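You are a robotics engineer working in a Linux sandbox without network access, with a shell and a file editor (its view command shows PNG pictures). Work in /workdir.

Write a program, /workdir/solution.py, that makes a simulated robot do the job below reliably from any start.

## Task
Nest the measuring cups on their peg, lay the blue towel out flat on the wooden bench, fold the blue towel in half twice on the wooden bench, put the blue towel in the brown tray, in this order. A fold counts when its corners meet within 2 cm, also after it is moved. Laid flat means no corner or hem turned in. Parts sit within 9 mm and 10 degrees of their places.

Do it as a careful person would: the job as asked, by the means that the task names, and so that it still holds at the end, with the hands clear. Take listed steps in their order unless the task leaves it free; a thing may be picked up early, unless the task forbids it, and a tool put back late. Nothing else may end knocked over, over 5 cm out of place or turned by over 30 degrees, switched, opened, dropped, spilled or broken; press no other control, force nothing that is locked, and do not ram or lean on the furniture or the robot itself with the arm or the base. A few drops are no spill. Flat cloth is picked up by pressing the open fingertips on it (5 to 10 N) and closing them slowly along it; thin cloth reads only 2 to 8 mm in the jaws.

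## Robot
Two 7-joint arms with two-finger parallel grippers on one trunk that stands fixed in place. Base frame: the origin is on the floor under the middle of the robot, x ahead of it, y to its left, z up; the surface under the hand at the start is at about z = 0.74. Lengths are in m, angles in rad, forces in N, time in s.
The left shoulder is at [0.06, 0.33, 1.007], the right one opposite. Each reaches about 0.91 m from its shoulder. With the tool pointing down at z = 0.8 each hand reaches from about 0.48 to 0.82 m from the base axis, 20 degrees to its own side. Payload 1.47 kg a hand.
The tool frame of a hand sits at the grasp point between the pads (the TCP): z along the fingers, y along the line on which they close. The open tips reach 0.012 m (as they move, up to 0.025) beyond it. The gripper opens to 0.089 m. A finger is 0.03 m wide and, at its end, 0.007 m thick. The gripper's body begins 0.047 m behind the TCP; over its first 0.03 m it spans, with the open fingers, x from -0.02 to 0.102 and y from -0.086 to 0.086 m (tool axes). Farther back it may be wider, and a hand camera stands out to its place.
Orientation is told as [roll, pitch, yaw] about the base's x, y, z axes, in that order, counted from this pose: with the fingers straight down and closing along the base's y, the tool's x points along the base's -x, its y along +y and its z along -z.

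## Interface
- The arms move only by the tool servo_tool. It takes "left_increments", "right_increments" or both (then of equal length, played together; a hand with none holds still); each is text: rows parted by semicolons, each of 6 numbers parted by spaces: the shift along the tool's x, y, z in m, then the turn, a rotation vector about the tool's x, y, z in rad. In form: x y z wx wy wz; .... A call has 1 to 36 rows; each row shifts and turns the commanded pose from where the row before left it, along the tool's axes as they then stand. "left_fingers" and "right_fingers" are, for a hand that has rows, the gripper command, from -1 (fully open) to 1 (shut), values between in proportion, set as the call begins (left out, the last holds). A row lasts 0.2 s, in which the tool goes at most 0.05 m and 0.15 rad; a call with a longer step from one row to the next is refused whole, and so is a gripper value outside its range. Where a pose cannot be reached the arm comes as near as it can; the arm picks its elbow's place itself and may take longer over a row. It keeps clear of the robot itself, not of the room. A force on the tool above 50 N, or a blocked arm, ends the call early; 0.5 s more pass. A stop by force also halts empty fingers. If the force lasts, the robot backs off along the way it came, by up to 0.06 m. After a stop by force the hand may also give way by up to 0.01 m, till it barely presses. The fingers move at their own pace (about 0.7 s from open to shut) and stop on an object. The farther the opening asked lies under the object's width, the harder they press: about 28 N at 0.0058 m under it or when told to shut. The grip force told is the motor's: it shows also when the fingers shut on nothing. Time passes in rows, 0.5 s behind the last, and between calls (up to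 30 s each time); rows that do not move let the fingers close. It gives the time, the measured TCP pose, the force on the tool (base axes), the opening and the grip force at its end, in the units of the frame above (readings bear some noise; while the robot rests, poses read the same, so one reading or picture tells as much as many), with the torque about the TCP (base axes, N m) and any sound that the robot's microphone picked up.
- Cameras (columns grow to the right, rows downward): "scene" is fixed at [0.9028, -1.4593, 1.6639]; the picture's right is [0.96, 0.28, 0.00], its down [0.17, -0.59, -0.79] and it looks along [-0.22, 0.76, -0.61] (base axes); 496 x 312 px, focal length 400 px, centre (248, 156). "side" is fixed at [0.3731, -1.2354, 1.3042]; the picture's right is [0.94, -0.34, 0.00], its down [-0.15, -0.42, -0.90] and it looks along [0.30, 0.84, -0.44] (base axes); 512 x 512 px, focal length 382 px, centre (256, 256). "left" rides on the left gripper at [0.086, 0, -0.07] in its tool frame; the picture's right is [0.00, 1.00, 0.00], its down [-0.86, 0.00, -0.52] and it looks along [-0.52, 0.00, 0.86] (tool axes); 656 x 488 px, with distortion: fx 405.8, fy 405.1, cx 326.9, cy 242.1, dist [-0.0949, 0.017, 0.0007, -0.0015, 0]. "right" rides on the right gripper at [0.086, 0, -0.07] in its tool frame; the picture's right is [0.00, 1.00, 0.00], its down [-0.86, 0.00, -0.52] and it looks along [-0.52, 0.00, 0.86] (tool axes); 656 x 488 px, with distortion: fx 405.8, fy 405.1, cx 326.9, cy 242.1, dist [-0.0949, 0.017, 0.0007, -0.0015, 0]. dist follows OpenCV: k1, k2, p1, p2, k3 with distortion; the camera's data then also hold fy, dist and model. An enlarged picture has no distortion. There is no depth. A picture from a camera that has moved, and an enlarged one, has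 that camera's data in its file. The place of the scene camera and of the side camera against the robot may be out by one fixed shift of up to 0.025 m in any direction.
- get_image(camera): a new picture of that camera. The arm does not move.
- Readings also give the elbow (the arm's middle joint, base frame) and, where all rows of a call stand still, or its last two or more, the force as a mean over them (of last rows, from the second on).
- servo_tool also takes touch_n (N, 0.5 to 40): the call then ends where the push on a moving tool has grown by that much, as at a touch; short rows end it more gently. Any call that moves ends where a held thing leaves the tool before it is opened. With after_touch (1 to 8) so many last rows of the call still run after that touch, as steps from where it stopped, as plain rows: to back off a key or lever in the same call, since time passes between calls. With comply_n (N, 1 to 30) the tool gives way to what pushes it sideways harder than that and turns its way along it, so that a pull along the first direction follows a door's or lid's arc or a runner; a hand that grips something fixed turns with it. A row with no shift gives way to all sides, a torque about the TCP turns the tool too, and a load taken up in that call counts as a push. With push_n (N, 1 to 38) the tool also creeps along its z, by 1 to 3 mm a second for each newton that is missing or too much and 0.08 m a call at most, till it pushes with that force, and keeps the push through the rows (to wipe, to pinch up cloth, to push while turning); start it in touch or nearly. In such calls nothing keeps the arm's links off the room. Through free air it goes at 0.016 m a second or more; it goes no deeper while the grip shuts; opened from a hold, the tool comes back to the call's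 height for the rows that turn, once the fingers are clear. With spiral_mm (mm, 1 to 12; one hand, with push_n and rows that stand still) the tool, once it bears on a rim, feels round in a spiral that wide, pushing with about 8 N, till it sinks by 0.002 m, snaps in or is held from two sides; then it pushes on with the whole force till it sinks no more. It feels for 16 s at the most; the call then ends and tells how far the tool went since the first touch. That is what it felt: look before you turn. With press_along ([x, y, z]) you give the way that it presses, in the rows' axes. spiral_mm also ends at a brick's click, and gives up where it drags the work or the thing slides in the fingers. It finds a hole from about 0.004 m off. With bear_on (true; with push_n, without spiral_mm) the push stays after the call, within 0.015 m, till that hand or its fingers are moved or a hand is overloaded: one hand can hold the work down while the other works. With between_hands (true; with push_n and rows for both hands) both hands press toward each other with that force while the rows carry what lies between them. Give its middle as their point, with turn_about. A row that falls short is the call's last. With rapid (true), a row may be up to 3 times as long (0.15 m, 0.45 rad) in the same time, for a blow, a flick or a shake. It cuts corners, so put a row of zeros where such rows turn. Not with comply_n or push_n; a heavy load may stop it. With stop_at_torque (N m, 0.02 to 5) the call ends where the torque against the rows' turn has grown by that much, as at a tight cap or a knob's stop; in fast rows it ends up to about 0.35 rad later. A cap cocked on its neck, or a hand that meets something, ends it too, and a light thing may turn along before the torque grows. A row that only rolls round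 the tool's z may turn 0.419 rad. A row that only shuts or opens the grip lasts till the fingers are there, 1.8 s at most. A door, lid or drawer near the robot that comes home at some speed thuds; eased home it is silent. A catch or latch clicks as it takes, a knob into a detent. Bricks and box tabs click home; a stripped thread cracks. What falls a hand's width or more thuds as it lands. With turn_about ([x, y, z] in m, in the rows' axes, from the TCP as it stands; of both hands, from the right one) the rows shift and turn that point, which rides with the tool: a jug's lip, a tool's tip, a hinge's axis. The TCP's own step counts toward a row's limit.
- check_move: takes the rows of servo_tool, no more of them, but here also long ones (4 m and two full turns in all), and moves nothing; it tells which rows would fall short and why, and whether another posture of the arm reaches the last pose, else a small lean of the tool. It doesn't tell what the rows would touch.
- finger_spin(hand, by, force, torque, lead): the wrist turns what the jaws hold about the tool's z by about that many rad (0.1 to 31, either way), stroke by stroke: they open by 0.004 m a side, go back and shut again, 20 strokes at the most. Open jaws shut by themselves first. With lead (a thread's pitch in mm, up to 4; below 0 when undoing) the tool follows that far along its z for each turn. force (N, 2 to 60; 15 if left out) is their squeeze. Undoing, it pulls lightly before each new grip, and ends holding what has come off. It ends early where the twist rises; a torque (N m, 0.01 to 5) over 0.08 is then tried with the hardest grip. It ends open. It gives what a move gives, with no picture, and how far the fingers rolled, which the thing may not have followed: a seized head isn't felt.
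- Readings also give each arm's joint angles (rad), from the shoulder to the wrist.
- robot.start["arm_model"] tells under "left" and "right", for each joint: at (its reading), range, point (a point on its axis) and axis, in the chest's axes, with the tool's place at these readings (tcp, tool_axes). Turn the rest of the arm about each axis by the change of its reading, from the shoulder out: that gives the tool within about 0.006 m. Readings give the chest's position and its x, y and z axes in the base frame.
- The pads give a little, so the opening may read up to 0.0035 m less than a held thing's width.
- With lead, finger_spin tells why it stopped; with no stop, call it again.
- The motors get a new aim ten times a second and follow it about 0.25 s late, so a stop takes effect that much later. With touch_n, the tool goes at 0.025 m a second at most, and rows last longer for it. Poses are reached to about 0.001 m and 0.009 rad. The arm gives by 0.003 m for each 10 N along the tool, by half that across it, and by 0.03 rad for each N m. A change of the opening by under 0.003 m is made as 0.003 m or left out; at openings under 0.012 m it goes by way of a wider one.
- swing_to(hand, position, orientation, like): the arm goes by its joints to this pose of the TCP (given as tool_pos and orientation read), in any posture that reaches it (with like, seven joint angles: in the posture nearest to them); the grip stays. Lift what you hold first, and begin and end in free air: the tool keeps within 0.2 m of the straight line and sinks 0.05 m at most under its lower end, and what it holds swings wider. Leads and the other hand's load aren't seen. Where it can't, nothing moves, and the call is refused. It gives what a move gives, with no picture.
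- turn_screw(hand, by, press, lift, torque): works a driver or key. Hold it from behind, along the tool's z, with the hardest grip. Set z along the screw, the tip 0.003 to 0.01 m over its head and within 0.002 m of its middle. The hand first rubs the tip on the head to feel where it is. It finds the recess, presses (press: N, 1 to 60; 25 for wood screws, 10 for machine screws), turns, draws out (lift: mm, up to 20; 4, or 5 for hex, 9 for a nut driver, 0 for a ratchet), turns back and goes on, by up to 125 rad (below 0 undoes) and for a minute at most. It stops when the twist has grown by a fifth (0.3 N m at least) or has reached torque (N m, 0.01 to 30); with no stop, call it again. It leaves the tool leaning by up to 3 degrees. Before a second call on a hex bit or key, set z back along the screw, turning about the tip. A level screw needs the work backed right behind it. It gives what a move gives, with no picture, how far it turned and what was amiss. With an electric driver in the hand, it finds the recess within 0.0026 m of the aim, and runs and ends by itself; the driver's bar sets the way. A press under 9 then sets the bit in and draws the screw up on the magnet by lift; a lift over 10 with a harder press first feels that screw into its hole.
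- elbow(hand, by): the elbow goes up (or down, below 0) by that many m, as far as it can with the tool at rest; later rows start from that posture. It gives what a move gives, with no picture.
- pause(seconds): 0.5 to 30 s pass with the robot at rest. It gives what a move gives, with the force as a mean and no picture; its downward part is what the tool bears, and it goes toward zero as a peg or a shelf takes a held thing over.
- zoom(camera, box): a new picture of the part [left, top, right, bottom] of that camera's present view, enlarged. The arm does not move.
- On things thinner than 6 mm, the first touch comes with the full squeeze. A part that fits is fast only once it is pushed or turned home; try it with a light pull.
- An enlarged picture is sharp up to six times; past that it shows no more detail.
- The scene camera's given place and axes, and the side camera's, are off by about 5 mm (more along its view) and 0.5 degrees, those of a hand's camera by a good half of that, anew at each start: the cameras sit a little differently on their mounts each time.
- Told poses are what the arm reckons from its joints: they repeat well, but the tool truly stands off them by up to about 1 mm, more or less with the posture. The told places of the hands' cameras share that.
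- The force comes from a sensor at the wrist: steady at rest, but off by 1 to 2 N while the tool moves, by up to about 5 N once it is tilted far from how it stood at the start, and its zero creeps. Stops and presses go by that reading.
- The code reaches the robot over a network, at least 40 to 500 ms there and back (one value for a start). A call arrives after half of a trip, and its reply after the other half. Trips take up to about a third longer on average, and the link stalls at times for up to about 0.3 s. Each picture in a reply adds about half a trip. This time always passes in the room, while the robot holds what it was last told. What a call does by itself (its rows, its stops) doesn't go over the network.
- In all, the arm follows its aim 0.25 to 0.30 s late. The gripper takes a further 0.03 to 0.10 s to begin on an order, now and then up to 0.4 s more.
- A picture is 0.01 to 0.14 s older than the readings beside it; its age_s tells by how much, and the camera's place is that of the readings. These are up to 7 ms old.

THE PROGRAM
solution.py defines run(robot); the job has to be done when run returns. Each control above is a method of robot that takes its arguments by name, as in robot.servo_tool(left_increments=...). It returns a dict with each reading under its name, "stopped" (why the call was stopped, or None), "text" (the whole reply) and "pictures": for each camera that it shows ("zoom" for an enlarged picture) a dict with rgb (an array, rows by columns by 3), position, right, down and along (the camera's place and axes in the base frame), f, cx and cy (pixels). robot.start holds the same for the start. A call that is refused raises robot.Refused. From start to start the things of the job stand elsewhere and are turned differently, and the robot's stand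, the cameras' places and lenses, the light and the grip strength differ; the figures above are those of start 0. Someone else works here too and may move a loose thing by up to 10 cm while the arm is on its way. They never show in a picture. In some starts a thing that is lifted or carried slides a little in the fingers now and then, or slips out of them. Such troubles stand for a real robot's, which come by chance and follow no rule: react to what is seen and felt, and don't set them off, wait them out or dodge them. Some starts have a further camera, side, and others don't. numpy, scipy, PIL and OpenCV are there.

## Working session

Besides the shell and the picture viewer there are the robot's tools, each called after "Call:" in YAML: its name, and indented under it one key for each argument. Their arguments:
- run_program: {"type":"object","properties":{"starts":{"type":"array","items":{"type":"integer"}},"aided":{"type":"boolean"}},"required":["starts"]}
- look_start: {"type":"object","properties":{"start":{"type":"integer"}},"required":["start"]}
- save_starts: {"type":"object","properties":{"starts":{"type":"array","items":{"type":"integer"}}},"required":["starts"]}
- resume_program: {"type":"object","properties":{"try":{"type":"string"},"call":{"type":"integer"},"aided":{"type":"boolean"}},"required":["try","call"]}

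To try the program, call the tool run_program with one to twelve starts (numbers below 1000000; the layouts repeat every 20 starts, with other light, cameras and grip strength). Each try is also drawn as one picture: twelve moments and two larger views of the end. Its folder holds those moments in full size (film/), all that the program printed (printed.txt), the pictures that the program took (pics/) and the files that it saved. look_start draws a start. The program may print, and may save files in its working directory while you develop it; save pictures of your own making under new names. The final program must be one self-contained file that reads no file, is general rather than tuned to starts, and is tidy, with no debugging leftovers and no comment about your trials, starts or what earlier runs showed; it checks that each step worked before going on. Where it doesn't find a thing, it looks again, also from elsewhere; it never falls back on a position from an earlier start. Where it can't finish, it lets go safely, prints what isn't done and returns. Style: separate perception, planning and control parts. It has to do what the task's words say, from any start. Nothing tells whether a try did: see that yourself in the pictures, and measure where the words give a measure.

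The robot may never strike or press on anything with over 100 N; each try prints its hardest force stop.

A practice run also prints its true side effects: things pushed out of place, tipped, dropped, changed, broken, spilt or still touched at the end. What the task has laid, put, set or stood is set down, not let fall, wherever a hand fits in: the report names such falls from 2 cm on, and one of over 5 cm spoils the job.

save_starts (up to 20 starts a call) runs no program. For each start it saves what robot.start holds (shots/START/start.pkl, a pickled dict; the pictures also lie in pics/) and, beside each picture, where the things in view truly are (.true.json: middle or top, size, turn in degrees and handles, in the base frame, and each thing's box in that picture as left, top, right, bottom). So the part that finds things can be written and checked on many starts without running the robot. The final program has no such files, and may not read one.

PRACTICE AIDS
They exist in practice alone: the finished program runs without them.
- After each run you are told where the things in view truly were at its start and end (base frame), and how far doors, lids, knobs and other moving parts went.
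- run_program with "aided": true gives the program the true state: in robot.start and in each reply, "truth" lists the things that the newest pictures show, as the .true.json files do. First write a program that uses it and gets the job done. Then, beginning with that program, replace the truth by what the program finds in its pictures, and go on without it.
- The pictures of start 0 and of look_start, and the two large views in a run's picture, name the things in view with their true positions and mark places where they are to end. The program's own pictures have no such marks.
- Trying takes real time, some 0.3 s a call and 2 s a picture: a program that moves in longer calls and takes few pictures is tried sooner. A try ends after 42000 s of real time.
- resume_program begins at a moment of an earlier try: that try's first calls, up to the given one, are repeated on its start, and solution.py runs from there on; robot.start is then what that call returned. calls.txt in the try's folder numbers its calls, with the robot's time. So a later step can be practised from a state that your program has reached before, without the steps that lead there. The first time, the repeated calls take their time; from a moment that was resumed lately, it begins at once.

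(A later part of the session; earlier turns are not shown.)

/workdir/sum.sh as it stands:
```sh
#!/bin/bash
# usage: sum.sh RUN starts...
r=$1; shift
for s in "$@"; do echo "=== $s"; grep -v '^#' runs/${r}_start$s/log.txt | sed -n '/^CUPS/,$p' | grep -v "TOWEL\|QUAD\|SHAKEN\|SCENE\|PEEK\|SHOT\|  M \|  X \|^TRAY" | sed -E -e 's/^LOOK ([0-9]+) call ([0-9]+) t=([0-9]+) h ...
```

```bash
cd /workdir && ./sum.sh 042 69 70 71 72 73 | sed -E 's/ near \[([0-9]),([0-9])\] flat / n\1\2 /; s/CORNERS //; s/smooth (far|near) \[[^A-Z]*\]\)\]/sm-\1/; s/COVER [0-9.]+ (True|False)//; s/ c[0-9]+//' | cut -c1-170
```

```text
=== 69
CUPS True ATTEMPT 0 lane -0.060 width 0.409 [ 0.478 -0.06 ] 0.0
L1 o0.29  blind 1.13 f [1,1] P0.0029/0.0036 S0.19
L2 o0.59  hem -0.42 f [-1,-1] P0.0029/0.0023 S0.292  
L3 o0.76  sm-far
L4 o1.0  [[1,-3,1],[-1,-2,0],[3,2,0],[2,7,0]] n03 True  sm-near
L5 o1.0  [[0,-3,1],[0,-2,0],[3,3,0],[2,8,0]] n03 False  hem -0.95 f [-1,-1] P0.0023/0.002 S0.295  
L6 o0.76  sm-far
L7 o1.0  [[-1,-4,0],[2,0,0],[4,5,1],[1,4,0]] n12 True  sm-near
L8 o1.0  [[-1,-3,0],[1,0,0],[2,5,0],[1,5,0]] n12 True  CURLS [1,8,0,7]  fold1 P0.0029/0.0029
L9 o0.51 ERR fold1 max4 340 top 0.747 RESULT 1 -> 2 t=606 blue short [6,9] tray 0.00  fold2  CLOSED 0.004  CLASP 0.0052
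L10 o0.26 ERR fold2 max4 12 top 0.754 RESULT 2 -> 0 t=1074 blue short [16] tray 0.00 ATTEMPT 1 lane -0.060 width 0.409 [ 0.478 -0.06 ] 0.0
L11 o0.26  edge -0.18 f [1,1] P0.0064/0.0029  trail right
L12 o0.47  edge 0.16 f [1,1] P0.002/0.0029 S0.233
L13 o0.33  edge 0.15 f [1,1] P0.002/0.0029 S0.281
L14 o0.47  blind 0.61 f [-1,-1] P0.0032/0.0029 S0.337
L15 o0.5  edge -0.11 f [1,1] P0.0029/0.0023 S0.151
L16 o0.46  hem -0.98 f [1,1] P0.002/0.0023
L17 o0.23  blind 0.62 f [-1,-1] P0.0023/0.0044  trail left
L18 o0.28  edge 0.19 f [1,1] P0.0029/0.0036 S0.231
L19 o0.48  hem -0.44 f [-1,-1] P0.002/0.0023 S0.291  
L20 o0.71  sm-far
L21 o1.0  [[2,2,3],[2,-6,0],[3,2,0],[1,6,1]] n03 True  sm-near
L22 o1.0  [[2,2,4],[1,-4,0],[3,2,0],[0,6,1]] n03 True  CURLS [5,9,0,6]  fold1 P0.0029/0.0029
L23 o0.51 ERR fold1 max4 340 top 0.749 RESULT 1 -> 2 t=1671 white short [3,3] tray 0.00  fold2  CLOSED 0.004  CLASP 0.0044
L24 o0.25 ERR fold2 max4 16 top 0.758 RESULT 2 -> 3 t=1741 white short [6] tray 0.00  carry [ 0.522 -0.068] [0.997 0.077]  SCOOP 0.0044
L25 o0.26 ERR tray max4 10 top 0.763 RESULT 3 -> 4 t=1781 white short [4] tray 0.98 END () t=1785 

=== 70
CUPS True ATTEMPT 0 lane -0.104 width 0.410 [ 0.469 -0.104] 0.0
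L1 o0.26  blind 0.88 f [-1,-1] P0.003/0.0052 S0.334
L2 o0.46  edge 0.13 f [1,1] P0.0033/0.003 S0.216
L3 o0.46  edge 0.10 f [-1,-1] P0.0044/0.003 S0.148
L4 o0.34  blind 0.72 f [-1,-1] P0.0041/0.0037 S0.217
L5 o0.33  edge -0.03 f [1,1] P0.0063/0.003  trail right
L6 o0.3  blind 0.77 f [-1,-1] P0.003/0.003 S0.288
L7 o0.45  edge -0.18 f [1,1] P0.0007/0.003
L8 o0.42  edge -0.15 f [-1,-1] P0.0022/0.0019 S0.263
L9 o0.4  edge 0.51 f [1,1] P0.0033/0.0019  trail right
L10 o0.3  blind 1.12 f [-1,-1] P0.0022/0.0033 S0.336
L11 o0.51  hem -0.89 f [1,1] P0.0033/0.003 S0.297  
L12 o0.8  sm-far
L13 o1.0  [[3,-2,1],[-1,1,8],[-2,8,0],[13,12,18]] n12 True  sm-near
L14 o1.0  [[4,-1,2],[0,0,8],[-3,9,0],[14,12,18]] n12 True  CURLS [9,1,22,3]  hem -0.92 f [-1,-1] P0.003/0.003 S0.296  
L15 o0.77  sm-far
L16 o1.0  [[-2,0,0],[5,-1,2],[1,8,0],[0,3,0]] n03 True  sm-near
L17 o1.0  [[-4,-1,0],[6,-1,2],[3,7,0],[1,3,0]] n03 False  hem -0.81 f [1,1] lean [(0.0),(0.15)] P0.0022/0.0015 S0.296  
L18 o0.82  sm-far
L19 o1.0  [[-1,2,0],[5,1,3],[2,6,0],[-1,4,0]] n03 True  sm-near
L20 o1.0  [[-4,1,0],[6,1,3],[3,6,0],[0,4,0]] n03 False  edge -0.09 f [-1,-1] lean [(0.0),(0.15)] P0.0019/0.003 S0.257
L21 o0.69  hem -0.82 f [1,1] P0.0022/0.0015
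L22 o0.48  edge 0.23 f [-1,-1] P0.0037/0.003 S0.268
L23 o0.88  [[-2,-2,0],[-8,2,6],[37,79,4],[-1,8,0]] n03 False  edge -0.24 f [1,1] P0.003/0.0019 S0.26
L24 o0.64  hem -0.93 f [1,1] P0.003/0.003 S0.296  
L25 o0.81  sm-far
L26 o1.0  [[-4,-2,0],[6,-2,12],[5,8,5],[0,5,0]] n03 True  sm-near
L27 o1.0  [[-5,-3,0],[6,-3,12],[6,11,5],[-2,7,0]] n03 True  CURLS [8,0,13,7]  fold1 P0.003/0.003
L28 o0.52 ERR fold1 max4 338 top 0.747 RESULT 1 -> 2 t=1244 white short [7,4] tray 0.00  fold2  CLOSED 0.0037  CLASP 0.0044
L29 o0.26 ERR fold2 max4 19 top 0.761 RESULT 2 -> 0 t=1649 white short [17] tray 0.00 ATTEMPT 1 lane -0.104 width 0.410 [ 0.469 -0.104] 0.0
L30 o0.26  edge -0.16 f [1,1] P0.0044/0.0085  trail left
L31 o0.16  none  PINCH {'right': 0.0048} [27.6]  trail right
L32 o0.22  none  PINCH {'right': 0.0022} [27.5]  trail right
L33 o0.35  blind 0.81 f [1,1] P0.0022/0.0067 S0.169
L34 o0.4  blind 0.62 f [-1,-1] P0.003/0.0037 S0.156
L35 o0.51  edge -0.11 f [1,1] P0.003/0.0052 S0.267
L36 o0.62  edge -0.18 f [1,1] P0.0037/0.0107 S0.244
L37 o0.62  edge -0.07 f [1,1] P0.0022/0.0044 S0.234
L38 o0.63  blind 0.55 f [-1,-1] P0.0019/0.003 S0.29
L39 o0.81  hem -0.40 f [-1,-1] P0.003/0.0022 S0.296  
L40 o0.76  sm-far
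L41 o1.0  [[0,7,0],[3,11,0],[3,-2,4],[-1,0,5]] n03 True  sm-near
L42 o1.0  [[-2,7,0],[5,10,0],[2,-2,4],[0,-1,4]] n03 True  CURLS [8,0,11,2]  fold1 P0.003/0.003
L43 o0.5 ERR fold1 max4 338 top 0.748 RESULT 1 -> 2 t=2213 white short [4,3] tray 0.00  fold2  CLOSED 0.0037  CLASP 0.0111  CLASP 0.0044
L44 o0.26 ERR fold2 max4 11 top 0.758 RESULT 2 -> 3 t=2274 white short [4] tray 0.00  carry [ 0.519 -0.113] [0.994 0.11 ]  SCOOP 0.0037
L45 o0.26 ERR tray max4 35 top 0.772 RESULT 3 -> 0 t=2308 white short [22] tray 1.00 ATTEMPT 2 lane -0.104 width 0.410 [ 0.469 -0.104] 0.0
L46 o0.26  edge 1.72 f [1,1] lean [(0.3),(0.0)] P0.0022/0.0048  trail left
L47 o0.26  none  PINCH {'right': 0.0033} [28.1]  trail right
L48 o0.18  edge 0.93 f [1,1] lean [(0.15),(0.0)] P0.0/0.0019
L49 o0.24  none  PINCH {'right': 0.0033} [5.0]  trail right
L50 o0.23  blind 0.83 f [-1,-1] P0.003/0.0022 S0.211
L51 o0.39  edge -0.02 f [1,1] P0.0033/0.003 S0.205
L52 o0.47  hem -0.37 f [-1,-1] P0.0033/0.0033 S0.275
L53 o0.45  hem -0.28 f [-1,-1] lean [(0.0),(0.15)] P0.0033/0.0022 S0.296  
L54 o0.77  sm-far
L55 o1.0  [[-3,0,0],[20,11,24],[5,5,4],[-1,5,3]] n03 True  sm-near
L56 o1.0  [[-3,-1,0],[20,11,24],[4,5,3],[-1,5,1]] n03 True  CURLS [8,0,8,26]  hem -0.91 f [-1,-1] P0.003/0.003 S0.295  
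L57 o0.77  sm-far
L58 o1.0  [[2,-4,3],[1,-1,0],[2,5,0],[0,6,0]] n12 True  sm-near
L59 o1.0  [[2,-3,2],[-1,-2,0],[0,4,0],[2,5,0]] n12 True  CURLS [5,0,5,2]  fold1 P0.003/0.003
L60 o0.51 ERR fold1 max4 340 top 0.748 RESULT 1 -> 2 t=2857 blue short [10,12] tray 0.00  fold2  CLOSED 0.0037  CLASP 0.0044
L61 o0.25 ERR fold2 max4 8 top 0.759 RESULT 2 -> 3 t=2916 blue short [8] tray 0.00  carry [ 0.517 -0.112] [0.995 0.105]  SCOOP 0.0044
L62 o0.27 ERR tray max4 42 top 0.77 RESULT 3 -> 0 t=2952 blue short [30] tray 0.97 ATTEMPT 3 lane -0.104 width 0.410 [ 0.469 -0.104] 0.0
L63 o0.27  edge 1.84 f [1,1] lean [(0.3),(0.0)] P0.0033/0.0081  trail left
L64 o0.25  none  PINCH {'right': 0.0033} [27.2]  trail right
L65 o0.21  edge 0.39 f [1,1] P0.0078/0.003 S0.141
L66 o0.29  hem -0.42 f [-1,-1] P0.0033/0.0037 S0.224
L67 o0.35  edge -0.08 f [-1,-1] P0.0033/0.003 S0.192
L68 o0.51  hem -0.85 f [1,1] P0.003/0.0022 S0.296  
L69 o0.74  sm-far
L70 o1.0  [[-1,0,0],[11,-2,16],[4,4,1],[4,8,0]] n03 True  sm-near
L71 o1.0  [[-3,-1,0],[8,-2,16],[4,5,1],[1,7,0]] n03 True  CURLS [9,0,7,10]  fold1 P0.0033/0.003
L72 o0.51 ERR fold1 max4 339 top 0.752 RESULT 1 -> 2 t=3336 white short [4,6] tray 0.00  fold2  CLOSED 0.0041  CLASP 0.0056
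L73 o0.26 ERR fold2 max4 11 top 0.76 RESULT 2 -> 3 t=3395 white short [8] tray 0.00  carry [ 0.519 -0.113] [0.994 0.112]  SCOOP 0.0044
L74 o0.26 ERR tray max4 10 top 0.763 RESULT 3 -> 4 t=3432 white short [8] tray 0.99 END () t=3435 

=== 71
CUPS True  shove -0.04613970048800907 ATTEMPT 0 lane -0.044 width 0.408 [ 0.532 -0.044] 0.0
L1 o0.27  blind 0.88 f [1,1] P0.0027/0.0041 S0.178
L2 o0.49  edge 0.00 f [-1,-1] P0.0024/0.0027 S0.337
L3 o0.85  edge -0.22 f [-1,-1] P0.0024/0.0032 S0.283
L4 o0.67  edge -0.22 f [1,1] P0.0024/0.0027 S0.265
L5 o0.71  hem -0.93 f [1,1] P0.002/0.0024 S0.289  
L6 o0.76  sm-far
L7 o1.0  [[3,1,4],[4,3,9],[6,2,0],[1,7,0]] n03 True  sm-near
L8 o1.0  [[3,1,4],[6,4,9],[6,1,0],[0,8,0]] n03 True  CURLS [7,3,6,9]  fold1 P0.0027/0.0032
L9 o0.49 ERR fold1 max4 337 top 0.763 RESULT 1 -> 0 t=530 white short [6,6] tray 0.00 ATTEMPT 1 lane -0.044 width 0.408 [ 0.532 -0.044] 0.0
L10 o0.49  hem -0.94 f [1,1] P0.002/0.0024 S0.296  
L11 o0.76  sm-far
L12 o1.0  [[3,1,3],[2,3,9],[2,2,0],[-1,7,0]] n03 True  sm-near
L13 o1.0  [[2,0,2],[3,3,9],[2,3,0],[-1,7,0]] n03 True  CURLS [6,1,4,7]  fold1 P0.0027/0.0032
L14 o0.49 ERR fold1 max4 338 top 0.763 RESULT 1 -> 0 t=672 white short [3,4] tray 0.00 ATTEMPT 2 lane -0.044 width 0.408 [ 0.532 -0.044] 0.0
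L15 o0.49  hem -0.94 f [1,1] P0.0032/0.0077  trail left
L16 o0.31  blind 0.80 f [-1,-1] P0.0027/0.0032 S0.251
L17 o0.39  edge -0.17 f [1,1] P0.0027/0.0044 S0.226
L18 o0.61  edge -0.24 f [-1,-1] P0.0027/0.0027 S0.336
L19 o0.7  hem -0.44 f [-1,-1] P0.0032/0.0044 S0.243  
L20 o0.64  sm-far
L21 o0.96  [[2,2,5],[3,6,3],[1,-2,0],[72,83,0]] n12 False  hem -0.45 f [1,1] P0.0027/0.0027 S0.296  
L22 o0.76  sm-far
L23 o0.99  [[1,3,3],[3,7,4],[2,0,0],[79,65,0]] n12 False  hem -0.96 f [1,1] P0.0024/0.002 S0.297  
L24 o0.77  sm-far
L25 o1.0  [[1,2,2],[1,7,4],[3,1,0],[0,0,0]] n12 True  sm-near
L26 o1.0  [[2,3,2],[1,8,4],[2,1,0],[1,1,0]] n12 True  CURLS [9,1,5,1]  fold1 P0.0027/0.0027
L27 o0.5 ERR fold1 max4 340 top 0.759 RESULT 1 -> 2 t=1147 blue short [9,9] tray 0.00  fold2  CLOSED 0.0036  CLASP 0.0048
L28 o0.27 ERR fold2 max4 15 top 0.766 RESULT 2 -> 3 t=1586 blue short [16] tray 0.00  carry [ 0.577 -0.049] [0.998 0.068]  SCOOP 0.0024
L29 o0.26 ERR tray max4 14 top 0.772 RESULT 3 -> 4 t=1622 blue short [12] tray 1.00  shove 0.03946845134181215 END () t=1640 

=== 72
CUPS True ATTEMPT 0 lane -0.096 width 0.536 [ 0.481 -0.056] 0.0
L1 o0.3  blind 0.98 f [-1,-1] P0.0041/0.0041 S0.324
L2 o0.42  edge 0.28 f [1,1] P0.0027/0.0027 S0.338
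L3 o0.48  edge -0.15 f [1,1] P0.0031/0.002 S0.313
L4 o0.43  hem -0.38 f [-1,-1] P0.0027/0.0037 S0.25  
L5 o0.48  edge -0.08 f [-1,-1] P0.0024/0.0027 S0.264
L6 o0.68  hem -0.93 f [1,1] P0.0027/0.0031 S0.295  
L7 o0.8  sm-far
L8 o0.99  [[0,1,3],[5,6,11],[0,0,0],[23,20,22]] n12 False  sm-near
L9 o1.0  [[2,2,3],[4,5,10],[0,1,0],[23,20,22]] n12 False  hem -0.85 f [-1,-1] P0.0027/0.0
L10 o0.96  [[0,10,4],[5,6,10],[0,-1,0],[25,23,12]] n12 False  hem -0.45 f [1,1] P0.0027/0.002 S0.296  
L11 o0.78  sm-far
L12 o1.0  [[2,1,3],[4,11,11],[2,1,0],[18,17,22]] n12 False  sm-near
L13 o1.0  [[2,1,3],[1,9,9],[1,1,0],[19,17,22]] n12 False  hem -0.94 f [1,1] P0.002/0.0024 S0.296  
L14 o0.81  sm-far
L15 o1.0  [[1,1,3],[1,7,8],[2,2,0],[18,13,21]] n12 False  sm-near
L16 o1.0  [[2,1,3],[0,6,8],[0,2,0],[18,13,21]] n12 False  edge -0.24 f [1,1] P0.0027/0.0024 S0.257
L17 o0.67  hem -0.93 f [1,1] P0.002/0.0031 S0.295  
L18 o0.8  sm-far
L19 o0.99  [[2,2,3],[8,8,12],[5,0,0],[17,16,22]] n12 True  sm-near
L20 o1.0  [[0,3,4],[3,5,10],[4,-1,0],[17,16,22]] n12 False  hem -0.90 f [-1,-1] P0.0031/0.0027 S0.296  
L21 o0.78  sm-far
L22 o1.0  [[-1,4,0],[3,2,0],[3,1,0],[3,3,0]] n03 True  sm-near
L23 o1.0  [[-2,3,0],[3,4,0],[4,1,0],[2,3,0]] n03 True  CURLS [3,3,5,6]  fold1 P0.0027/0.0031
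L24 o0.5 ERR fold1 max4 339 top 0.752 RESULT 1 -> 2 t=867 white short [5,4] tray 0.00  fold2  CLOSED 0.0037  CLASP 0.0044
L25 o0.26 ERR fold2 max4 25 top 0.764 RESULT 2 -> 0 t=1267 white short [22] tray 0.00 ATTEMPT 1 lane -0.096 width 0.536 [ 0.481 -0.056] 0.0
L26 o0.26  edge -0.20 f [1,1] P0.0027/0.0031 S0.19
L27 o0.45  hem -0.92 f [1,1] P0.0027/0.0027 S0.29  
L28 o0.8  sm-far
L29 o1.0  [[1,4,0],[2,4,2],[-1,2,0],[1,3,0]] n03 True  sm-near
L30 o1.0  [[0,2,0],[0,4,2],[0,2,0],[1,1,0]] n03 True  CURLS [1,2,3,5]  fold1 P0.0027/0.0027
L31 o0.5 ERR fold1 max4 341 top 0.752 RESULT 1 -> 2 t=1468 white short [10,5] tray 0.00  fold2  CLOSED 0.0044  CLASP 0.0041
L32 o0.25 ERR fold2 max4 35 top 0.767 RESULT 2 -> 0 t=1520 white short [22] tray 0.00 ATTEMPT 2 lane -0.096 width 0.536 [ 0.481 -0.056] 0.0
L33 o0.25  edge -0.15 f [-1,-1] P0.0024/0.0082  trail left
L34 o0.2  none  PINCH {'left': 0.0037} [7.5]  trail left
L35 o0.27  blind 0.90 f [-1,-1] P0.0031/0.0112 S0.318
L36 o0.54  hem -0.95 f [1,1] P0.0027/0.0
L37 o0.57  blind 0.50 f [1,1] P0.0027/0.0027 S0.325
L38 o0.83  edge -0.23 f [-1,-1] P0.0041/0.0027 S0.261
L39 o0.59  hem -0.93 f [1,1] P0.0027/0.0041 S0.292  
L40 o0.77  sm-far
L41 o1.0  [[1,1,0],[1,-1,0],[4,0,0],[27,31,0]] n12 False  hem -0.80 f [-1,-1] P0.0027/0.0027 S0.297  
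L42 o0.74  sm-far
L43 o1.0  [[1,3,0],[1,0,0],[1,2,3],[16,24,17]] n03 False  sm-near
L44 o1.0  [[0,4,0],[1,-1,0],[2,3,3],[12,18,18]] n03 False  hem -0.87 f [1,1] P0.002/0.0027 S0.295  
L45 o0.89  [[-6,0,-32],[3,0,0],[1,14,3],[-24,15,-77]] n03 False  sm-far
L46 o1.0  [[1,6,0],[2,1,0],[-1,3,3],[20,16,12]] n03 False  sm-near
L47 o1.0  [[0,4,0],[2,-1,0],[0,3,3],[13,11,16]] n03 True  CURLS [4,17,4,7]  edge -0.25 f [-1,-1] P0.0024/0.0027 S0.257
L48 o0.68  hem -0.93 f [1,1] P0.0027/0.0027 S0.294  
L49 o0.8  sm-far
L50 o0.99  [[2,4,0],[2,4,0],[0,-1,3],[12,10,19]] n12 True  sm-near
L51 o1.0  [[3,7,0],[0,3,0],[-1,1,3],[11,8,19]] n12 True  CURLS [1,3,17,9]  hem -0.91 f [-1,-1] P0.0027/0.0027 S0.296  
L52 o0.77  sm-far
L53 o1.0  [[2,5,0],[2,2,0],[3,0,0],[0,2,0]] n03 True  sm-near
L54 o1.0  [[0,4,0],[2,3,0],[4,1,0],[-1,2,0]] n03 True  CURLS [1,4,4,5]  fold1 P0.0027/0.0027
L55 o0.5 ERR fold1 max4 342 top 0.752 RESULT 1 -> 2 t=2292 white short [7,7] tray 0.00  fold2  CLOSED 0.0037  CLASP 0.0041
L56 o0.26 ERR fold2 max4 26 top 0.762 RESULT 2 -> 0 t=2350 white short [25] tray 0.00 ATTEMPT 3 lane -0.096 width 0.536 [ 0.481 -0.056] 0.0
L57 o0.26  edge -0.19 f [1,1] P0.0037/0.0065  trail left
L58 o0.21  blind 0.69 f [1,1] P0.0105/0.0048 S0.156
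L59 o0.25  edge -0.09 f [-1,-1] P0.0027/0.0024 S0.286
L60 o0.29  blind 0.64 f [1,1] P0.0044/0.0037 S0.208
L61 o0.32  blind 0.79 f [1,1] P0.0044/0.0061 S0.224
L62 o0.34  edge 0.48 f [-1,-1] P0.0024/0.0027 S0.337
L63 o0.4  edge -0.04 f [1,1] P0.0024/0.0027 S0.172
L64 o0.46  edge 0.19 f [1,1] P0.0024/0.0027 S0.241
L65 o0.86  [[3,5,1],[0,0,0],[10,15,13],[41,21,9]] n12 False  hem -0.33 f [1,1] P0.0024/0.0041 S0.296  
L66 o0.65  sm-far
L67 o0.9  [[-6,14,0],[9,14,0],[-6,12,5],[45,17,19]] n12 False  hem -0.95 f [1,1] P0.002/0.0024 S0.296  
L68 o0.78  sm-far
L69 o1.0  [[4,3,4],[-2,4,2],[0,6,2],[14,13,18]] n12 True  sm-near
L70 o1.0  [[3,2,4],[-1,4,2],[-1,7,2],[14,13,19]] n12 True  CURLS [7,4,22,6]  edge -0.25 f [1,1] P0.0027/0.0024 S0.251
L71 o0.69  hem -0.95 f [1,1] P0.002/0.0027 S0.296  
L72 o0.79  sm-far
L73 o1.0  [[4,0,1],[-1,3,1],[-1,3,5],[13,11,19]] n12 True  sm-near
L74 o1.0  [[4,0,1],[-2,2,1],[-1,3,5],[15,13,20]] n12 True  CURLS [4,2,23,4]  hem -0.90 f [-1,-1] P0.0024/0.0027 S0.295  
L75 o0.78  sm-far
L76 o1.0  [[1,3,0],[1,1,0],[1,1,0],[3,1,0]] n03 True  sm-near
L77 o1.0  [[0,2,0],[2,1,0],[2,0,0],[2,1,0]] n03 True  CURLS [1,3,2,4]  fold1 P0.0027/0.0027
L78 o0.51 ERR fold1 max4 340 top 0.755 RESULT 1 -> 2 t=3154 white short [8,7] tray 0.00  fold2  CLOSED 0.0037  CLASP 0.0044
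L79 o0.25 ERR fold2 max4 52 top 0.773 RESULT 2 -> 3 t=3211 white short [15] tray 0.00  carry [ 0.527 -0.064] [0.997 0.079]  SCOOP 0.0044
L80 o0.26 ERR tray max4 35 top 0.765 RESULT 3 -> 0 t=3248 white short [24] tray 1.00 ATTEMPT 4 lane -0.095 width 0.534 [ 0.481 -0.055] 0.0
L81 o0.26  none  PINCH {'right': 0.0024} [4.0]  trail right
L82 o0.19  blind 1.01 f [1,1] P0.0044/0.0031 S0.184
L83 o0.45  blind 0.77 f [-1,-1] P0.002/0.0037 S0.155
L84 o0.61  edge 0.03 f [1,1] P0.0024/0.0027 S0.173
L85 o0.53  edge -0.24 f [-1,-1] P0.0037/0.0027 S0.271
L86 o0.53  hem -0.84 f [1,1] P0.0/0.0027
L87 o0.53  hem -0.32 f [1,1] P0.0027/0.0027 S0.295  
L88 o0.75  sm-far
L89 o1.0  [[1,3,0],[34,32,0],[0,1,0],[1,3,0]] n03 False  hem -0.80 f [-1,-1] P0.0027/0.0027 S0.296  
L90 o0.73  sm-far
L91 o1.0  [[1,3,3],[7,9,16],[1,2,6],[5,5,11]] n12 True  sm-near
L92 o1.0  [[1,3,3],[4,5,13],[1,1,6],[6,6,12]] n12 True  CURLS [3,14,13,6]  fold1 P0.0027/0.0027
L93 o0.51 ERR fold1 max4 339 top 0.762 RESULT 1 -> 2 t=3706 blue short [7,14] tray 0.00  fold2  CLOSED 0.0037  CLASP 0.0044
L94 o0.25 ERR fold2 max4 58 top 0.769 RESULT 2 -> 3 t=3764 blue short [9] tray 0.00  carry [ 0.528 -0.068] [0.996 0.088]  SCOOP 0.0044
L95 o0.26 ERR tray max4 25 top 0.764 RESULT 3 -> 4 t=3799 blue short [8] tray 1.00 END () t=3802 

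=== 73
CUPS True ATTEMPT 0 lane -0.102 width 0.451 [ 0.481 -0.082] 0.0
L1 o0.25  blind 1.00 f [-1,-1] P0.004/0.004 S0.337
L2 o0.45  edge -0.25 f [1,1] P0.0032/0.0029 S0.262
L3 o0.46  hem -0.93 f [1,1] P0.0032/0.0029 S0.296  
L4 o0.79  sm-far
L5 o1.0  [[5,3,0],[0,2,5],[-4,1,0],[5,1,0]] n03 True  sm-near
L6 o1.0  [[4,3,0],[0,2,5],[-4,1,0],[4,2,0]] n03 True  CURLS [3,6,0,5]  fold1 P0.0029/0.0029
L7 o0.51 ERR fold1 max4 341 top 0.751 RESULT 1 -> 2 t=379 white short [8,6] tray 0.00  fold2  CLOSED 0.0043  CLASP 0.004
L8 o0.26 ERR fold2 max4 25 top 0.759 RESULT 2 -> 0 t=779 white short [24] tray 0.00 ATTEMPT 1 lane -0.102 width 0.451 [ 0.481 -0.082] 0.0
L9 o0.26  edge -0.16 f [-1,-1] P0.0022/0.0029 S0.181
L10 o0.38  edge -0.14 f [-1,-1] P0.0032/0.0076  trail left
L11 o0.17  blind 0.77 f [1,1] P0.0047/0.0029 S0.219
L12 o0.5  blind 0.69 f [-1,-1] P0.0036/0.0032 S0.282
L13 o0.58  edge -0.21 f [1,1] P0.0025/0.0029 S0.268
L14 o0.67  hem -0.93 f [1,1] P0.0025/0.0029 S0.297  
L15 o0.79  sm-far
L16 o1.0  [[3,3,0],[1,4,11],[1,-1,4],[2,4,0]] n03 True  sm-near
L17 o1.0  [[2,5,0],[1,4,11],[2,-1,4],[1,4,0]] n03 True  CURLS [3,6,1,10]  fold1 P0.0029/0.0029
L18 o0.51 ERR fold1 max4 341 top 0.749 RESULT 1 -> 2 t=1162 white short [8,5] tray 0.00  fold2  CLOSED 0.0047  CLASP 0.0043
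L19 o0.26 ERR fold2 max4 12 top 0.764 RESULT 2 -> 3 t=1211 white short [13] tray 0.00  carry [ 0.524 -0.087] [0.997 0.071]  SCOOP 0.0047
L20 o0.26 ERR tray max4 7 top 0.763 RESULT 3 -> 4 t=1244 white short [6] tray 1.00 END () t=1248 
```

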